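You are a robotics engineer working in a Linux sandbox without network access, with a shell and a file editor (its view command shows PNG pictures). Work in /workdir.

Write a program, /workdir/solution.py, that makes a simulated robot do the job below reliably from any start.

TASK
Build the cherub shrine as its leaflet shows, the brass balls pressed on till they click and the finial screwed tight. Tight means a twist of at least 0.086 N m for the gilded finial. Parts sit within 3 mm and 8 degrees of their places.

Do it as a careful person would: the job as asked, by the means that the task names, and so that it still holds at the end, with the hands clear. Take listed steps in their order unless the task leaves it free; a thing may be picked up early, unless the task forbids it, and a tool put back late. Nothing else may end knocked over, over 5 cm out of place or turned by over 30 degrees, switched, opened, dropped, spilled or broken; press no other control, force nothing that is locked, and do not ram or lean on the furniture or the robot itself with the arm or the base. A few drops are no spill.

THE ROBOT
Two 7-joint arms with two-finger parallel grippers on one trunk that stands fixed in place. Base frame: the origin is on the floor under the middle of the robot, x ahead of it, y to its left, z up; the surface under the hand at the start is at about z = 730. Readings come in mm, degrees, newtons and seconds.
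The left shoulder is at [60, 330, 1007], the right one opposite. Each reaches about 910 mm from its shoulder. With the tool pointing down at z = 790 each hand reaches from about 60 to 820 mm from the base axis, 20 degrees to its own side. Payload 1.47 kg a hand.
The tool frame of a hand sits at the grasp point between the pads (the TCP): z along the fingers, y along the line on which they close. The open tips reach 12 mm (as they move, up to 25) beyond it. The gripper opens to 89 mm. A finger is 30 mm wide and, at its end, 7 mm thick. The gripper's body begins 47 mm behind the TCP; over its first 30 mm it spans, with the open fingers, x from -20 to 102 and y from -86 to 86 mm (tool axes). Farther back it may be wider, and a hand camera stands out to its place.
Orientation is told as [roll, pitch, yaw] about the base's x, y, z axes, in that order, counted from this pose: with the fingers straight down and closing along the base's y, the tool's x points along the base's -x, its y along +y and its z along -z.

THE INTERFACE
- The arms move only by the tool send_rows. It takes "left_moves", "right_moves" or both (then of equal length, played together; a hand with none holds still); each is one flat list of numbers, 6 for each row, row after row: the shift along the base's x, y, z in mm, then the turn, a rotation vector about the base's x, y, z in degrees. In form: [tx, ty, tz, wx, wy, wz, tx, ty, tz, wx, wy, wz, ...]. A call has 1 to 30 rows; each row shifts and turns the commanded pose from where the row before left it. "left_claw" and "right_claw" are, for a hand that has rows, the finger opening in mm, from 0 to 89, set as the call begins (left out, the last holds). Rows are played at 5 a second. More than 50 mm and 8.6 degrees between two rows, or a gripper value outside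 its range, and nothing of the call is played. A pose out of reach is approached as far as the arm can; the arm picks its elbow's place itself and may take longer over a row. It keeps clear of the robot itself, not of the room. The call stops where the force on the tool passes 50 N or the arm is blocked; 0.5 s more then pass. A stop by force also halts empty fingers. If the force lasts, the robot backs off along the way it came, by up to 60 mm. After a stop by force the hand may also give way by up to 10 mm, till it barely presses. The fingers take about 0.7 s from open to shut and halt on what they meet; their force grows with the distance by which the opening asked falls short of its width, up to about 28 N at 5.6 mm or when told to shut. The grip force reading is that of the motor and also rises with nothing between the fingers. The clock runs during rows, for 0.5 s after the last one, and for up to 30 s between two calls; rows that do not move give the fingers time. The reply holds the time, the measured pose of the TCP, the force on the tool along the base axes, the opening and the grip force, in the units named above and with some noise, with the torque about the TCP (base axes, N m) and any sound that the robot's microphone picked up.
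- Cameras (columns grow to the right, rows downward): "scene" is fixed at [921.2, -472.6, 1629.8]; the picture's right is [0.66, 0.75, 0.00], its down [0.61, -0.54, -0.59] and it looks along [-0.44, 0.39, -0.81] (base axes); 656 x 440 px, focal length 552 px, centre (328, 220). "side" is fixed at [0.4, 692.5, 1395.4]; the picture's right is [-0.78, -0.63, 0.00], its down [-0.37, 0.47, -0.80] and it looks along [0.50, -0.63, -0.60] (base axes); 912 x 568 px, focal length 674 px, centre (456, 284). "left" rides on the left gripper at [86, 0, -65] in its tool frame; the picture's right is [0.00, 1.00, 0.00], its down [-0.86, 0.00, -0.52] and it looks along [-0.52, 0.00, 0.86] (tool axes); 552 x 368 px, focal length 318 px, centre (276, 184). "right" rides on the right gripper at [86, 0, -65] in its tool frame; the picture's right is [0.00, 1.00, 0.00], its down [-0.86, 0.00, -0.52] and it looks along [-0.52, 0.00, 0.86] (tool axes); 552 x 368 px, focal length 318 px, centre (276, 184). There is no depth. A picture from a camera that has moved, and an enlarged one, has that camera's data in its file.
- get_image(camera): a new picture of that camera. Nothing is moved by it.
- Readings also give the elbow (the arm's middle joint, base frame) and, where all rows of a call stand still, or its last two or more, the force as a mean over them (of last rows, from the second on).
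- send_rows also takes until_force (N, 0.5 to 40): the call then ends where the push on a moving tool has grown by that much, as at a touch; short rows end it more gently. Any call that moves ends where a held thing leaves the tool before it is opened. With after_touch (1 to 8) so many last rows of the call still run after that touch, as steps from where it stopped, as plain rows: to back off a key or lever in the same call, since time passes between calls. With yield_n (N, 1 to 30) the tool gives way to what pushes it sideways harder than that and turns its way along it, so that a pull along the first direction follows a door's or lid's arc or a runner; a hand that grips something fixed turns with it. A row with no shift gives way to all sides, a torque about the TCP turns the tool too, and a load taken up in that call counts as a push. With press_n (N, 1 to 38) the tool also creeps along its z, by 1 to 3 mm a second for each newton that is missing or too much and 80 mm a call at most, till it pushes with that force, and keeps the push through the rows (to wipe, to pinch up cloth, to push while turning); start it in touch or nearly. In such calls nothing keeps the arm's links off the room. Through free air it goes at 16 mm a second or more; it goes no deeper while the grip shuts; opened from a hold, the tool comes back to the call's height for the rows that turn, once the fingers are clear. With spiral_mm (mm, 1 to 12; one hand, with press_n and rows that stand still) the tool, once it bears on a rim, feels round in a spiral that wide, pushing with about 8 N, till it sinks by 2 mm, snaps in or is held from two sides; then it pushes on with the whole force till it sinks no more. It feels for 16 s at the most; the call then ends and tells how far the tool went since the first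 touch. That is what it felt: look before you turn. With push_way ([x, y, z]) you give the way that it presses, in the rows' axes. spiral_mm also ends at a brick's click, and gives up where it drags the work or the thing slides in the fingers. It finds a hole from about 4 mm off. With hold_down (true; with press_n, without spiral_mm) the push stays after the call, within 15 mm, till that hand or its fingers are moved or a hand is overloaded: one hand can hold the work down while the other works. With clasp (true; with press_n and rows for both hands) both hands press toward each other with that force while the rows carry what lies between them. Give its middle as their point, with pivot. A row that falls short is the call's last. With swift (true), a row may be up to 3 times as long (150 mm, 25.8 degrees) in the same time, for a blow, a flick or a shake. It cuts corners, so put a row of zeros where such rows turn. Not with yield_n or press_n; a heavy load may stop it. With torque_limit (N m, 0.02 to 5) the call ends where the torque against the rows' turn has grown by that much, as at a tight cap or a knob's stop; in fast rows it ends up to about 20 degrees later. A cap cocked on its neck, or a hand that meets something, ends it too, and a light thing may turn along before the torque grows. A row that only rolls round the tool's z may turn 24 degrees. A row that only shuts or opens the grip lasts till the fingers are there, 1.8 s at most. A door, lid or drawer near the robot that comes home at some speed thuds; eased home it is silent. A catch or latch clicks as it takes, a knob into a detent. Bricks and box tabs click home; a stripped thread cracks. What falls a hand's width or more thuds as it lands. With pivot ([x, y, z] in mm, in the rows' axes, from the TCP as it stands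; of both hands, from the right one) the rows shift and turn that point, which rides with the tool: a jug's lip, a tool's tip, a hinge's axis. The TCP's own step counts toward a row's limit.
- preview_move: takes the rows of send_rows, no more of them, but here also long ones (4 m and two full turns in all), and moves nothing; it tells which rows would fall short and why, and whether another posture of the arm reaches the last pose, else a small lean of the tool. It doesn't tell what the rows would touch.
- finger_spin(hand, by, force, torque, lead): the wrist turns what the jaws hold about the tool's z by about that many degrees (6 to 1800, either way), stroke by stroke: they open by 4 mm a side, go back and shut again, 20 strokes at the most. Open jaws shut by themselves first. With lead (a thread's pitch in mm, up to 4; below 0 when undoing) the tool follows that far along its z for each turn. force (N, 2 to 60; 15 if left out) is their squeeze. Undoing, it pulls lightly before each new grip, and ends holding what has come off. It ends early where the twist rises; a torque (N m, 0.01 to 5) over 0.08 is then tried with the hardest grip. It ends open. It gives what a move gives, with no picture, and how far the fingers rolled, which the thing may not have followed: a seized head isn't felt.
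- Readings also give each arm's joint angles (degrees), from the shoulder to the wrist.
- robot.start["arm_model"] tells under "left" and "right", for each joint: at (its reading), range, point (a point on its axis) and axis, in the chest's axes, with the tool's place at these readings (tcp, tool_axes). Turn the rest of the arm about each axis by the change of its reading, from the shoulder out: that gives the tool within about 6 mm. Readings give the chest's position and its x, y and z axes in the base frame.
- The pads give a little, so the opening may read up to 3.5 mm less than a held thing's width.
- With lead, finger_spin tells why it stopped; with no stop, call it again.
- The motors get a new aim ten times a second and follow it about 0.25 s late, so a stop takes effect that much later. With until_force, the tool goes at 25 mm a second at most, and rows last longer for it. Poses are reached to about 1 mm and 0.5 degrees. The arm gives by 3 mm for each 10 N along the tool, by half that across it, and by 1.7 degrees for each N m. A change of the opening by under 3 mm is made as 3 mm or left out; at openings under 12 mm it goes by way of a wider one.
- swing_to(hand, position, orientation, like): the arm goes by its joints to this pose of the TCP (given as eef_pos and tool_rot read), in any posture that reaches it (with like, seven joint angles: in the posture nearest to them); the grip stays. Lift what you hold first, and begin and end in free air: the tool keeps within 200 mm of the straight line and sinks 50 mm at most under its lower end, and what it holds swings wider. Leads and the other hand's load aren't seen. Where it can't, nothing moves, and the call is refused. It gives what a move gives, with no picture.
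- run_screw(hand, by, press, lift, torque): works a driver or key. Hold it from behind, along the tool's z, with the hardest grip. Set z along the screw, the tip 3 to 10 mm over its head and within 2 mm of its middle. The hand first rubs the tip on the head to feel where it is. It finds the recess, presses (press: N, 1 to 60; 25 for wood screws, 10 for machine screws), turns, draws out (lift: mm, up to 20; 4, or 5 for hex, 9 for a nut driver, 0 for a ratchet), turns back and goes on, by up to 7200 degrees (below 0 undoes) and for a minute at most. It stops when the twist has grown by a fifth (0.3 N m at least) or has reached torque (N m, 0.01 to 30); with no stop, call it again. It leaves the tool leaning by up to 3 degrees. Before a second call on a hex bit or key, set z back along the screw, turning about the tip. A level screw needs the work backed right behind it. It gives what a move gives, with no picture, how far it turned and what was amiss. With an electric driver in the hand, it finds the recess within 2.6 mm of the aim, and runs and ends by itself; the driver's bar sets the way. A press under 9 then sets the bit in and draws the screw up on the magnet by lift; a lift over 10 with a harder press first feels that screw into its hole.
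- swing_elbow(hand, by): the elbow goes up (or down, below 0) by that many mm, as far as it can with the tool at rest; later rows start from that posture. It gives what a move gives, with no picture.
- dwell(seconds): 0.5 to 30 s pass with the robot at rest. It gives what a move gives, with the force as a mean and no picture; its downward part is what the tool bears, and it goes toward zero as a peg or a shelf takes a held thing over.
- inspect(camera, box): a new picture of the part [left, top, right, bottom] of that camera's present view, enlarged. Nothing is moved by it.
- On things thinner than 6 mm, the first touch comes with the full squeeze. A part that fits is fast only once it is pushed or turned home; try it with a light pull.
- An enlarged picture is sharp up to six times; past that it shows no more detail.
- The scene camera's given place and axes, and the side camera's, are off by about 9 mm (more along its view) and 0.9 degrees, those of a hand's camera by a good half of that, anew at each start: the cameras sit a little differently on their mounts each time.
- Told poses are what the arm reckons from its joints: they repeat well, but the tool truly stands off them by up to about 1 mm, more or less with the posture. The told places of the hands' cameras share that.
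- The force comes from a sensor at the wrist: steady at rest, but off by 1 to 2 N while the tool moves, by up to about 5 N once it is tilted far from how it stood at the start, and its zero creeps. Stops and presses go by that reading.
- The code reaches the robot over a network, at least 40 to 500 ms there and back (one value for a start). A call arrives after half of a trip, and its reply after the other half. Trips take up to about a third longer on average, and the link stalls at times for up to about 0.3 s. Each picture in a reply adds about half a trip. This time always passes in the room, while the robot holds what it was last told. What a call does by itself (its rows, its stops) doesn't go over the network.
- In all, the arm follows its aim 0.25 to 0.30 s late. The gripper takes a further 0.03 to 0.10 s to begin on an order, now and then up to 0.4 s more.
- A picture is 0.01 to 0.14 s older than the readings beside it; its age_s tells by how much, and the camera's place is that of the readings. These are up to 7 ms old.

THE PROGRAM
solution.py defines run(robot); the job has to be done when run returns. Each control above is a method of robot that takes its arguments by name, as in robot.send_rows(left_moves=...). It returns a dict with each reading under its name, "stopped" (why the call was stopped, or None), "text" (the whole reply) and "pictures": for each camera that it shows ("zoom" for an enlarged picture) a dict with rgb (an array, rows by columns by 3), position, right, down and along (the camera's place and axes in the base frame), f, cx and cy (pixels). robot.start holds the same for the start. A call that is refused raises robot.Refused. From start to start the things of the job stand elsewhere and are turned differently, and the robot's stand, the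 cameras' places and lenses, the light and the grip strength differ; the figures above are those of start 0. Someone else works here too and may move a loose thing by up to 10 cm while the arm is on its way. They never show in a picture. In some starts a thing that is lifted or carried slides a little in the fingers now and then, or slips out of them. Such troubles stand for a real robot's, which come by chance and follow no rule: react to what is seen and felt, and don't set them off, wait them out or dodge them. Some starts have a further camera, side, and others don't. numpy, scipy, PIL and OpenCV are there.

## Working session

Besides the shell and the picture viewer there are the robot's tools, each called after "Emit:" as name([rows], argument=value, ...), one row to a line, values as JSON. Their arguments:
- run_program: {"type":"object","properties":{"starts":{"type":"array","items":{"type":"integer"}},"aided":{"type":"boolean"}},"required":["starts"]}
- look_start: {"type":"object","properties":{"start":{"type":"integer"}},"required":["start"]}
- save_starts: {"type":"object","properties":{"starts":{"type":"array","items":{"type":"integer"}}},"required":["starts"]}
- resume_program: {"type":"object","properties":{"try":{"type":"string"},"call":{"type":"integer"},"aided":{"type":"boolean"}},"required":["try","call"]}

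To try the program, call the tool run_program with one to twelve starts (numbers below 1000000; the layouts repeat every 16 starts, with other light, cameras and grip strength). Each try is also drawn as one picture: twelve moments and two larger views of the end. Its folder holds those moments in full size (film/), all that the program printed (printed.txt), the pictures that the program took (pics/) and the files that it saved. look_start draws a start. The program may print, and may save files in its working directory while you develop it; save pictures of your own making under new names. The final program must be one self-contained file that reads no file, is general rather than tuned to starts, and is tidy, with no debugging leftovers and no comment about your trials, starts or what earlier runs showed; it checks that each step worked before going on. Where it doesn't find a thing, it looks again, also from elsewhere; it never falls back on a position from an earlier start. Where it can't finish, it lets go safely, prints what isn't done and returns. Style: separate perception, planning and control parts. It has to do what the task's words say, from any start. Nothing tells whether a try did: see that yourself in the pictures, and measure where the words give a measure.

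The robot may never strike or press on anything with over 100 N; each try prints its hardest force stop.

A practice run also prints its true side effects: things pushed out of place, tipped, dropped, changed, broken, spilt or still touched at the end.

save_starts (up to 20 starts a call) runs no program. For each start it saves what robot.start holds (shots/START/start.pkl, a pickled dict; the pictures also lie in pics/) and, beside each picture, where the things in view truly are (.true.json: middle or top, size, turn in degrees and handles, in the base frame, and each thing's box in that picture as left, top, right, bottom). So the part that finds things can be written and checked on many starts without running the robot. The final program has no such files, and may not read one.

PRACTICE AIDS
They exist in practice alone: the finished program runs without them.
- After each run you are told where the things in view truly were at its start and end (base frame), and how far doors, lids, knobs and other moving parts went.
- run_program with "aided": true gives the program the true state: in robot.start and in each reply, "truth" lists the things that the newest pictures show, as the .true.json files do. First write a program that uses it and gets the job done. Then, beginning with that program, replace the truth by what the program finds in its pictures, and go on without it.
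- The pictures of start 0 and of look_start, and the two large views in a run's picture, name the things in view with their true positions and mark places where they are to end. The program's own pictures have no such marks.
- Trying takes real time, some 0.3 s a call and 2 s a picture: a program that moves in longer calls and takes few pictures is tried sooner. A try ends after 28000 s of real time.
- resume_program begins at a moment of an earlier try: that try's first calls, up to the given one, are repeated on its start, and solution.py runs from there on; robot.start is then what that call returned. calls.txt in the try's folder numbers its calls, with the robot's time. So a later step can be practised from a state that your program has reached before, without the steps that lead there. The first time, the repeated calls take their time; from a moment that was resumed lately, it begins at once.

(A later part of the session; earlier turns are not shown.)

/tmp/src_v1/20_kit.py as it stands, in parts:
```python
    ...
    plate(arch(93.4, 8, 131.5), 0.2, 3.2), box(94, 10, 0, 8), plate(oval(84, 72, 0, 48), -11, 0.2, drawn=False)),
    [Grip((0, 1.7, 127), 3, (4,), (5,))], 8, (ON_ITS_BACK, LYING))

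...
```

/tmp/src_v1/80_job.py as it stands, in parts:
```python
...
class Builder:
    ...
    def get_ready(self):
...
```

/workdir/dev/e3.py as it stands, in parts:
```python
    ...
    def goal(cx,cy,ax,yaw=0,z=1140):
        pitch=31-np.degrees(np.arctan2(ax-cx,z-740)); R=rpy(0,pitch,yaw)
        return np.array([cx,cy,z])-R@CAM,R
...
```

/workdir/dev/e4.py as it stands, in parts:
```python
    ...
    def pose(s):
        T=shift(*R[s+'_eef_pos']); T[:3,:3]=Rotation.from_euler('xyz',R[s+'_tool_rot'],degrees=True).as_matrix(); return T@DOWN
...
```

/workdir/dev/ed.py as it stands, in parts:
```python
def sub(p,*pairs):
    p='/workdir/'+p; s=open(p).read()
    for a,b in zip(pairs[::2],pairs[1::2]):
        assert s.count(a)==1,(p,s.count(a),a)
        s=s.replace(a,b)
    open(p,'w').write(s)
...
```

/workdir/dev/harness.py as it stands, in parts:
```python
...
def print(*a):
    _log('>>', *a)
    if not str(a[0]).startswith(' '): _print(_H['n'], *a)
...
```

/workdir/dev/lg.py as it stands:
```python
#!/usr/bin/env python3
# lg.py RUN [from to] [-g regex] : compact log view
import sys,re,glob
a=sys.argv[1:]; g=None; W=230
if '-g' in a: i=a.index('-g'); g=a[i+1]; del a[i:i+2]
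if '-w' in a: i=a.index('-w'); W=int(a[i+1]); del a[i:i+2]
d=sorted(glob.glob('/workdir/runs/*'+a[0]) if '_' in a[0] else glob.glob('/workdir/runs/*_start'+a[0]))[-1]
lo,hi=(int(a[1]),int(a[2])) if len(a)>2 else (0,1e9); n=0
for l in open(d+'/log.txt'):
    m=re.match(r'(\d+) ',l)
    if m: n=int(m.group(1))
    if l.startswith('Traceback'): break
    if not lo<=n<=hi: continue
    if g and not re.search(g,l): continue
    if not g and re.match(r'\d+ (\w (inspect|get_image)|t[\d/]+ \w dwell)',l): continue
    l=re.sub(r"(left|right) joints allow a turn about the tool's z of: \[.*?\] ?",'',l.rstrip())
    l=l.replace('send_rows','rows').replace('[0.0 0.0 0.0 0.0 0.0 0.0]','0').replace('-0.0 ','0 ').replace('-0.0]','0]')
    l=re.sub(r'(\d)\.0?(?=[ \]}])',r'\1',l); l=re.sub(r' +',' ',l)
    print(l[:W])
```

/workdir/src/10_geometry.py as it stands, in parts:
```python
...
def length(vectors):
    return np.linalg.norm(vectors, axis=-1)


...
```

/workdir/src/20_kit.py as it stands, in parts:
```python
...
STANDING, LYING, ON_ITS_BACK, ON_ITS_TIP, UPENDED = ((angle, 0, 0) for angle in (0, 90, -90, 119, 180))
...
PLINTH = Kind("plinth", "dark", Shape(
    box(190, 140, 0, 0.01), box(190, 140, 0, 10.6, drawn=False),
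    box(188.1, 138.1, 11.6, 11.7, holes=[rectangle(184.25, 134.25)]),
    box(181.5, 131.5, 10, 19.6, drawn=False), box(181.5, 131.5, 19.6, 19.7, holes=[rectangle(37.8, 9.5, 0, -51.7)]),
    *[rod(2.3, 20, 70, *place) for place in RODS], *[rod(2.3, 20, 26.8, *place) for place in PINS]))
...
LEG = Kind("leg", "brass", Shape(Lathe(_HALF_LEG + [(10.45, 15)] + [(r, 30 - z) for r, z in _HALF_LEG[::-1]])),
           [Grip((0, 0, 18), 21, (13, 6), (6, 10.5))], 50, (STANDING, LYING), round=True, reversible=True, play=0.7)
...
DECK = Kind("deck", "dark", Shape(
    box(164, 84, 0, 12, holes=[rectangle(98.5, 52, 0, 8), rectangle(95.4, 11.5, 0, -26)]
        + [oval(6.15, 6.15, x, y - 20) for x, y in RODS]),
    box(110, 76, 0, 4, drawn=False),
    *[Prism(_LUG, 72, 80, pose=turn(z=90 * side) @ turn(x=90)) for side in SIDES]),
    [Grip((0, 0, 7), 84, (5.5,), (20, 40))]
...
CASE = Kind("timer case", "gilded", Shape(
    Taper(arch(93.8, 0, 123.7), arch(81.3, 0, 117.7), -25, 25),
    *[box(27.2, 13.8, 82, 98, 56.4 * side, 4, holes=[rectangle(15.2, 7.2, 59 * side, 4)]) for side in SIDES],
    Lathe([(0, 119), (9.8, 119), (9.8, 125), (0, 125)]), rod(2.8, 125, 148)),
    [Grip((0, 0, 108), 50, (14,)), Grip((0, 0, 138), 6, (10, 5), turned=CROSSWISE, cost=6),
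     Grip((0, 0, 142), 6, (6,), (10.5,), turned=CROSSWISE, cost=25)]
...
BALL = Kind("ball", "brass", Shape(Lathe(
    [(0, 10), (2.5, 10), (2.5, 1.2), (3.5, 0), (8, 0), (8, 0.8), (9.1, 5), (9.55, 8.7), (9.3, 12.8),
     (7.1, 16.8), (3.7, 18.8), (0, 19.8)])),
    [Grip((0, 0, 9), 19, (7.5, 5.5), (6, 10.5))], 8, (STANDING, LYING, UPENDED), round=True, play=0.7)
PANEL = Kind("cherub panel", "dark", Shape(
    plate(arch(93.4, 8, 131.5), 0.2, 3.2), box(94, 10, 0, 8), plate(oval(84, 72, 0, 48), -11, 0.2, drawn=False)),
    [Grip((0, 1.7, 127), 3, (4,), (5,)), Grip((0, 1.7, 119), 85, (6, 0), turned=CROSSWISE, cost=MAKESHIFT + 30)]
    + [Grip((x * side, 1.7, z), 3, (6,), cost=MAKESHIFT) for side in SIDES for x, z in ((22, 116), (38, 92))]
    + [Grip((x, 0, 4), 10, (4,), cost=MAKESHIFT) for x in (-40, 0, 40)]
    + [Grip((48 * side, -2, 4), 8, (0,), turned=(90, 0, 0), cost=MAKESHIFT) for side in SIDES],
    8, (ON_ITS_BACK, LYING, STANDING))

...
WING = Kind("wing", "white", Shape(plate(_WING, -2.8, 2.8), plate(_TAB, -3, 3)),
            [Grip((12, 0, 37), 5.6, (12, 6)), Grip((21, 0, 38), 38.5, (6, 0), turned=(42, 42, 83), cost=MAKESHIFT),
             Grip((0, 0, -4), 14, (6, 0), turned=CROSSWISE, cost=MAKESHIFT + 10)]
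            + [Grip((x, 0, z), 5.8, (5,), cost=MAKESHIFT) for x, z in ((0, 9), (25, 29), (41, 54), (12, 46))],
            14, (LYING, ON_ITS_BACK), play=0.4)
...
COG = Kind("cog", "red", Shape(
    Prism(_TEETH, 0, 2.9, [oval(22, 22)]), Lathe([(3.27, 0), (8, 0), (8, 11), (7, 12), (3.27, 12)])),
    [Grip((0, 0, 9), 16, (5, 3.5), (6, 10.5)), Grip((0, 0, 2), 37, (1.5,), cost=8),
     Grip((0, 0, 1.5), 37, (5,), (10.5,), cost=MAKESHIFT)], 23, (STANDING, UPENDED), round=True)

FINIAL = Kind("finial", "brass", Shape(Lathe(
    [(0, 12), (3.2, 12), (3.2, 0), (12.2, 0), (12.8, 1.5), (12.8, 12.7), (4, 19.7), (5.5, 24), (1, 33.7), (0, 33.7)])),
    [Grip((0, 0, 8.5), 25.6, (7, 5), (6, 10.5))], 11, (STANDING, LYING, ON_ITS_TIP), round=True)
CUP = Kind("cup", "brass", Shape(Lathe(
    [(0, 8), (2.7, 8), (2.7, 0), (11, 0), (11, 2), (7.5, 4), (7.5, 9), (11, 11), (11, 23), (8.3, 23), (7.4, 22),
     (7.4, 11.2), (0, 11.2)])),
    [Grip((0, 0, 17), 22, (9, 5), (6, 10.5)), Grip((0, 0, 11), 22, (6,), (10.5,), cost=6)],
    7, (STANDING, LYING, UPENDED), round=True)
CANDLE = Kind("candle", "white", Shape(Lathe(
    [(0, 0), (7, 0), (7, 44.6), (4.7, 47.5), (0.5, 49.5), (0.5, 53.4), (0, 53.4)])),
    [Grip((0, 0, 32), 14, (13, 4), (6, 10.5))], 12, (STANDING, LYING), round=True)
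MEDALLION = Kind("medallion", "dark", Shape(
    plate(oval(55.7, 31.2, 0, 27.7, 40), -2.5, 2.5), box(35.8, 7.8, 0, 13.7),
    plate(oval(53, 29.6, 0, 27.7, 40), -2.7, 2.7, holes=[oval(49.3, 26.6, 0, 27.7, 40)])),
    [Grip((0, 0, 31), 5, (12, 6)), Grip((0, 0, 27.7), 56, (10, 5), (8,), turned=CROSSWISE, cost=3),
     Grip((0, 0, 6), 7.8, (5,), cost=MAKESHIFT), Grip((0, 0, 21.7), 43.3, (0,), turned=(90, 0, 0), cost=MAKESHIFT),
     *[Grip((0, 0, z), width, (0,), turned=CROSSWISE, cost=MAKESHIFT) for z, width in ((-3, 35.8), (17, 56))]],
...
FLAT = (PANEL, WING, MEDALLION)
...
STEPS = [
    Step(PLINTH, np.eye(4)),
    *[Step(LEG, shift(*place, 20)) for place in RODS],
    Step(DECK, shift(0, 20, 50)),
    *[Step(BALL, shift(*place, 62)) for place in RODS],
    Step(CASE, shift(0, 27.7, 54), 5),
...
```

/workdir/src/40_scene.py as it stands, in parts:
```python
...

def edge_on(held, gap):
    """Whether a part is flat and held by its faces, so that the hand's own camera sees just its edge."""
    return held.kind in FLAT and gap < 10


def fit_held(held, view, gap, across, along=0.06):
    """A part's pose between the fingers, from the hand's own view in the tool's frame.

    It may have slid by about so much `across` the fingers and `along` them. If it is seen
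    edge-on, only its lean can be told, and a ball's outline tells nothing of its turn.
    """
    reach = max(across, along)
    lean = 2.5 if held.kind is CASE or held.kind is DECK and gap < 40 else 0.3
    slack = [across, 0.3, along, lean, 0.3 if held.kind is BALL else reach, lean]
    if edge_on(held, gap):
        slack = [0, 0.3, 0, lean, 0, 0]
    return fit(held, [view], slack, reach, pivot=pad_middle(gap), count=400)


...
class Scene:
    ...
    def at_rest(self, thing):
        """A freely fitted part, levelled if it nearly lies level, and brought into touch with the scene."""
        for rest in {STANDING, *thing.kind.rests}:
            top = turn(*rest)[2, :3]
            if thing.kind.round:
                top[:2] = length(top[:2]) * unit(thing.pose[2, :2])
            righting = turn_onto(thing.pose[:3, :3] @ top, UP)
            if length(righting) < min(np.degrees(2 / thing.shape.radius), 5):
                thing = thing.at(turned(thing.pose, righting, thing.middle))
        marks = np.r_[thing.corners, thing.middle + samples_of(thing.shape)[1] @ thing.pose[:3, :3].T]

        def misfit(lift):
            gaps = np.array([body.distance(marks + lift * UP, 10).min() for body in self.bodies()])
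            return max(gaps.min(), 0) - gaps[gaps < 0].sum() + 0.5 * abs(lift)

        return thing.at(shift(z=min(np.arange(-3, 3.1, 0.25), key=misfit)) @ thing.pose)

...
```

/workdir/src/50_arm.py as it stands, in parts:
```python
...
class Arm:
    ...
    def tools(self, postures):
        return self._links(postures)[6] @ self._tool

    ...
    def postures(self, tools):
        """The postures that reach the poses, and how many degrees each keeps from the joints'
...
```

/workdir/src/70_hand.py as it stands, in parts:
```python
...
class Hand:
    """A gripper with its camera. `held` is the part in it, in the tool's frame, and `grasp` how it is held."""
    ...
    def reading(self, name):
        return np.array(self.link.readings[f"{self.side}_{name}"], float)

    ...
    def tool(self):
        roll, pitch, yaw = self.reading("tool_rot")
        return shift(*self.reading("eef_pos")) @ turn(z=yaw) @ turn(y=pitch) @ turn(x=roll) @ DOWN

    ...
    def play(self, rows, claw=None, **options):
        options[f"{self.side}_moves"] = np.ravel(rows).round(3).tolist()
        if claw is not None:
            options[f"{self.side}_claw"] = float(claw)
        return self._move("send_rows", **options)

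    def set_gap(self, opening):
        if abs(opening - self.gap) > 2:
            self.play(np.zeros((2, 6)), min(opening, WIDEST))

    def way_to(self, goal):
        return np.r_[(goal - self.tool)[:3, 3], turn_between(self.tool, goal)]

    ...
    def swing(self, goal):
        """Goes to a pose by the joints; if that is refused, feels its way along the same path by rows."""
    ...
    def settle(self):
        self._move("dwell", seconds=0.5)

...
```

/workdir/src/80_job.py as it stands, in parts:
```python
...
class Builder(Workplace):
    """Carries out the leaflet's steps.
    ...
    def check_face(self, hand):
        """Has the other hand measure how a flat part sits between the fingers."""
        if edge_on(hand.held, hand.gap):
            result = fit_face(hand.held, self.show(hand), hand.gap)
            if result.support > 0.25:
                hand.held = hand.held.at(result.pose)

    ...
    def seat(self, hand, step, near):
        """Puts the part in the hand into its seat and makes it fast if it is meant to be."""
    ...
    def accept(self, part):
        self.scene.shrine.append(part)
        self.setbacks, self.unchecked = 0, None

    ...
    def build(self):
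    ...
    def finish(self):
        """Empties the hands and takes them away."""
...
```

```bash
cd /workdir; python3 dev/lg.py 045_start68 10 62 -w 190
```

```text
11 t659/932 r swing_to -> [575.5 -61.2 1084.4] [-14.6 4.4 115.3] F[0.9 0.7 -0.2] g49.5
13 t661/934 r rows {moves: 2x0 claw: 15} -> [575.4 -60.7 1084.3] [-14.6 4.5 115.4] F[0.8 0.9 -0.2] g14.4
CK 14 stock
STOCK 3.9s {'cherub panel': 1} plinth [621, -19, 777] up1 s0.81; cherub panel [637, -76, 827] up1 s0.40; cherub panel [573, -19, 770] up0.1 s0.40
15 t667/942 r swing_to -> [617.5 -132 994.5] [-14.6 4.4 115.4] F[0.9 0.2 -0.3] g14.4
18 t670/945 r swing_to -> [696.4 -149.6 975.7] [-10.8 -12.9 148.3] F[-0.2 0.5 0.3] g14.4
21 t673/948 r swing_to -> [628.7 -168.4 975.8] [-10.9 -12.9 148.1] F[-0.2 -0.2 0.5] g14.4
22 t676/951 r swing_to -> [515.6 -115.5 948.6] [49.3 21.3 -67.1] F[1.9 0.3 -1.3] g14.4
CK 24 fallen
>> fallen r20 None
25 t685/963 r swing_to -> [538.3 -39.7 941] [-0.2 30.9 -150.1] F[1.5 0.4 -0.9] g14.4
28 t688/966 r swing_to -> [552.2 39.1 962.2] [11.6 11.9 -127.5] F[1.3 0.7 -0.2] g14.4
29 t689/967 r swing_to -> [553 78.1 915.5] [20.9 -9.2 -115.8] F[1.1 1.2 0] g14.4
32 t694/971 r swing_to -> [476.1 -39.3 916.1] [21 -9.2 -25.6] F[1.1 0.7 -0.1] g14.4
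CK 34 fallen
>> fallen r20 cherub panel [644, 51, 759] up-0.1 s0.24
 FIT 0034_001_fallen_panel sup 0.24 ext 0 moved [0 0 0 0 0 0]
CK 34 fallen
>> fallen r170 cherub panel [627, 48, 787] up0.6 s0.65
 FIT 0034_002_fallen_panel sup 0.65 ext 0 moved [0 0 0 0 0 0]
35 t708/992 r swing_to -> [547.6 7.3 989.6] [0 30.9 -90.1] F[0.5 -0.1 0.9] g14.4
36 t709/993 r swing_to -> [626.7 7.4 958.5] [0 30.9 -89.9] F[0.1 -0.2 0.2] g14.4
39 t712/996 r swing_to -> [583.9 10.9 978.4] [17.1 12.5 -57.4] F[0.8 0.1 -0.2] g14.4
40 t713/997 r swing_to -> [529.7 27.9 932.7] [20.9 -9.1 -25.5] F[0.8 0.6 -0.1] g14.4
43 t718/1001 r swing_to -> [284.5 -425.2 1130.4] [-0.1 0.2 -179.9] F[0.2 0.3 0.6] g14.4
44 t721/1003 l swing_to -> [678.4 140.5 929] [30.2 -3.5 -172.2] F[-1 0.1 0.9] g69.9
46 t724/1006 l rows {moves: 2x0 claw: 15} -> [678.4 138.7 928.9] [30.2 -3.5 -172.2] F[-1 0.4 0.8] g14.7
CK 47 fallen
>> fallen r20 cherub panel [627, 46, 786] up0.6 s0.66
 FIT 0047_003_fallen_panel sup 0.66 ext 0 moved [0 0 0 0 0 0]
CK 47 do cherub panel
MOVE left cherub panel [627, 46, 786] up0.6 s0.66 -> [ 430 0 1080] cost 460.4 w 8 lean 32 43.0
48 t736/1025 l swing_to -> [655 156.6 834] [32.5 -0.1 -168.8] F[-1.3 0.3 1.2] g14.7
50 t738/1027 l rows {moves: 2x0 claw: 19} -> [654.9 156.6 833.5] [32.4 -0.2 -168.9] F[-1.2 0.3 1.1] g18.9
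 FIT 0051_004_pick_panel sup 0.74 ext 513 moved [ 0.33 -0.72 -1 0.22 0.23 -0.29]
52 t740/1029 l rows {moves: 2x[2.7 -11.5 -17.8 0.4 0.3 -0.2]} -> [657.5 144.6 815] [32 -0.4 -168.9] F[-1.3 0.3 1] g18.9
53 t743/1031 l rows {until_force: 6 moves: 14x[4.8 -25.5 -41.8 0.1 0 -0.2]} -> [662.2 119.5 773.7] [32 -0.4 -168.9] F[-0.9 0.3 1.1] g18.9
54 t746/1037 l rows {until_force: 2 moves: 9x[0.6 -3.1 -4.7 0.1 0 -0.2]} -> [663.1 118.2 771.5] [31.8 -0.5 -169.1] F[-1.5 0.3 1.4] g18.9 T[0.03 -0.13 0.1] stopped in row 8 (left hand): TOUCH
55 t747/1043 l rows {moves: 2x0 claw: 0} -> [663.2 118.3 771.4] [31.7 -0.5 -169.1] F[-1.2 0.2 1] g8.4
56 t749/1048 l rows {moves: 7x[0 0 44 0 0 0]} -> [662.5 118.1 815.7] [31.7 -0.5 -169.1] F[-1.2 0.1 0.3] g8.4
57 t750/1050 l swing_to -> [595.8 141.3 906] [31.7 -0.5 -169.1] F[-1.3 0.2 0.6] g8.1
58 t752/1052 l swing_to -> [420 149.8 1130.4] [31.6 -0.5 179.9] F[-0.9 0.1 0.5] g8.4
60 t754/1055 r rows {moves: 2x0 claw: 70} -> [285 -425.2 1129.8] [0.1 -0.1 -180] F[0.6 0.4 0] g69.6
61 t758/1059 r swing_to -> [371.4 -79 1309.2] [0 -24 89.9] F[-0.2 -0.1 0.2] g69.6
```

View /workdir/runs/045_start68/film.png

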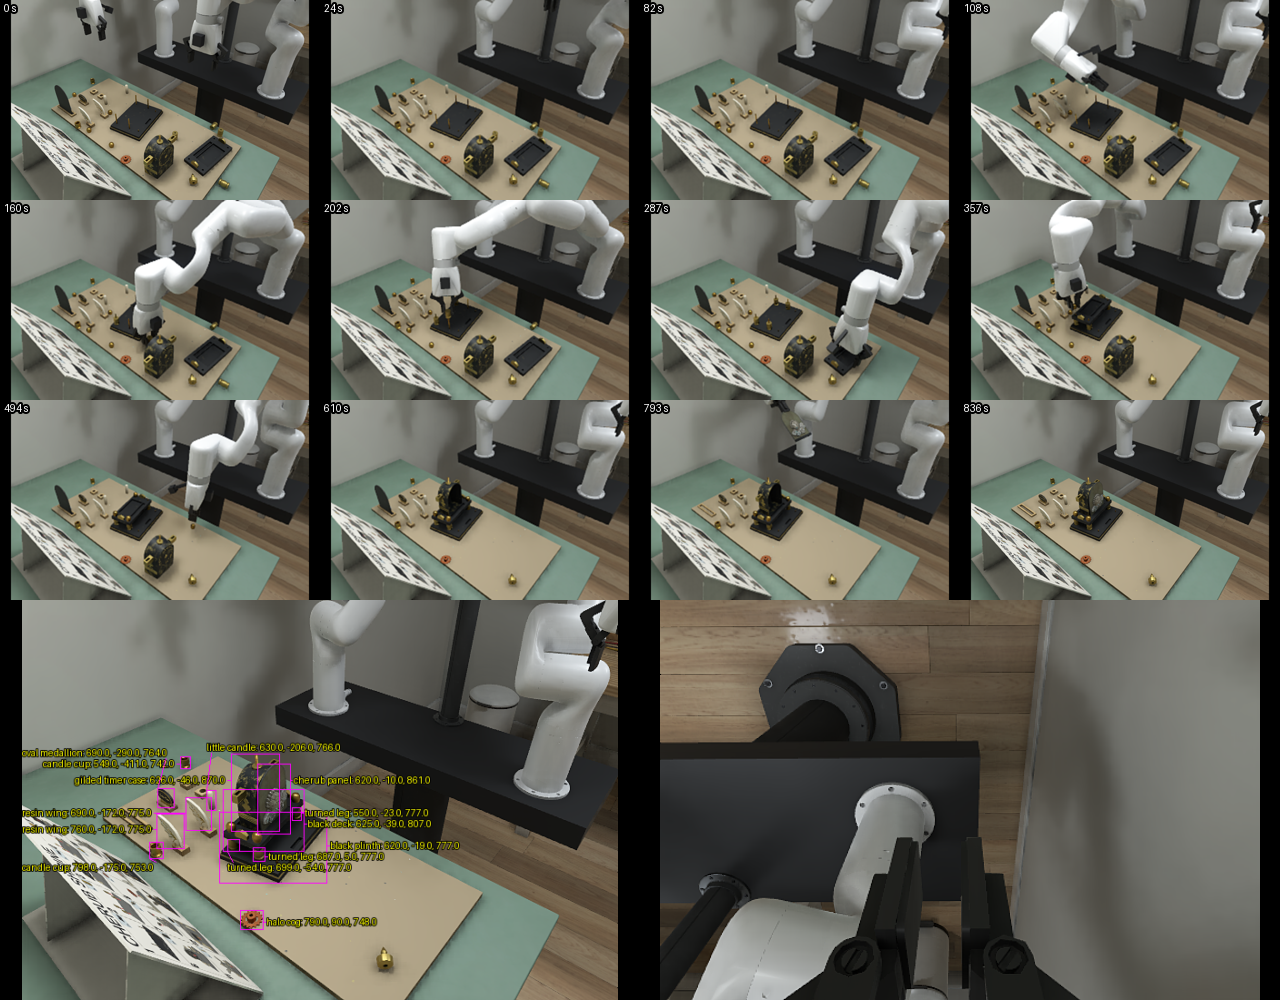

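```bash
cd /workdir/dev; cat > /tmp/e.py <<'E'
from ed import *
sub('src/20_kit.py','(ON_ITS_BACK, LYING, STANDING))','(ON_ITS_BACK, LYING))','23, (STANDING, UPENDED), round=True)','23, round=True)')
sub('src/40_scene.py','for rest in {STANDING, *thing.kind.rests}:','for rest in {STANDING, UPENDED, *thing.kind.rests}:','def edge_on(held, gap):','def edge_on(held):','held.kind in FLAT and gap < 10','held.kind in FLAT and abs(held.pose[1, 1]) > 0.9','if edge_on(held, gap):','if edge_on(held):')
s=open('/workdir/src/80_job.py').read().replace('edge_on(hand.held, hand.gap)','edge_on(hand.held)'); open('/workdir/src/80_job.py','w').write(s)
E
python3 - < /tmp/e.py
cat > x4.py <<'E'

MOST_SETBACKS = 7
_ODDS = {PANEL:1, WING:1, MEDALLION:1, DECK:.7, CASE:.4, COG:.8, FINIAL:.5, LEG:.15, BALL:.15, CUP:.35, CANDLE:.35}
def _resume(robot):
    rng = np.random.default_rng(int(robot.start['pictures']['left']['rgb'].sum()))
    b = Builder(robot); decided = set(); swing = Hand.swing
    def dropping(h, goal):
        n = len(b.scene.shrine) if b.scene else 0
        if h.held and n not in decided and h.held.kind is STEPS[n].kind:
            decided.add(n)
            if rng.random() < _ODDS[h.held.kind]:
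                way = h.way_to(goal); d = length(way[:3]) + 1e-6; f = min(rng.uniform(.15, .9), rng.uniform(20, 170) / d)
                q0 = h.reading('joint angles'); q = q0 + f * (h.arm.postures(goal[None])[0][0] - q0)
                swing(h, h.arm.tools(q[None])[0]); held, h.held = h.held, None
                print('INJECT', n, held.kind.name, h.tool[:3, 3].round())
                h.play([[*way[:3] / d * min(8, .03 * d), 0, 0, 0]] * 3, min(h.gap + 7, 89)); h.set_gap(0); h.held = held; h.settle()
        swing(h, goal)
    Hand.swing = dropping
    b.get_ready()
    while len(b.scene.shrine) < len(STEPS):
        b.vain_hunts = 2 * bool(b.scene.shrine); b.build(); n = len(b.scene.shrine)
        if n < len(STEPS):
            print('SKIP', n)
            if STEPS[n].kind in (PLINTH, LEG, DECK, CASE): break
            b.finish(); b.accept(b.scene.seat(STEPS[n]))
    b.finish(); print(b.faults)
E
cd ..; dev/mk.sh dev/x4.py; rm -rf runs/0{10,18,23,27}_*/{ck,fits,pics}; df -h . | tail -1
```

```text
/dev/vda        252G   21G   61G  26% /
```

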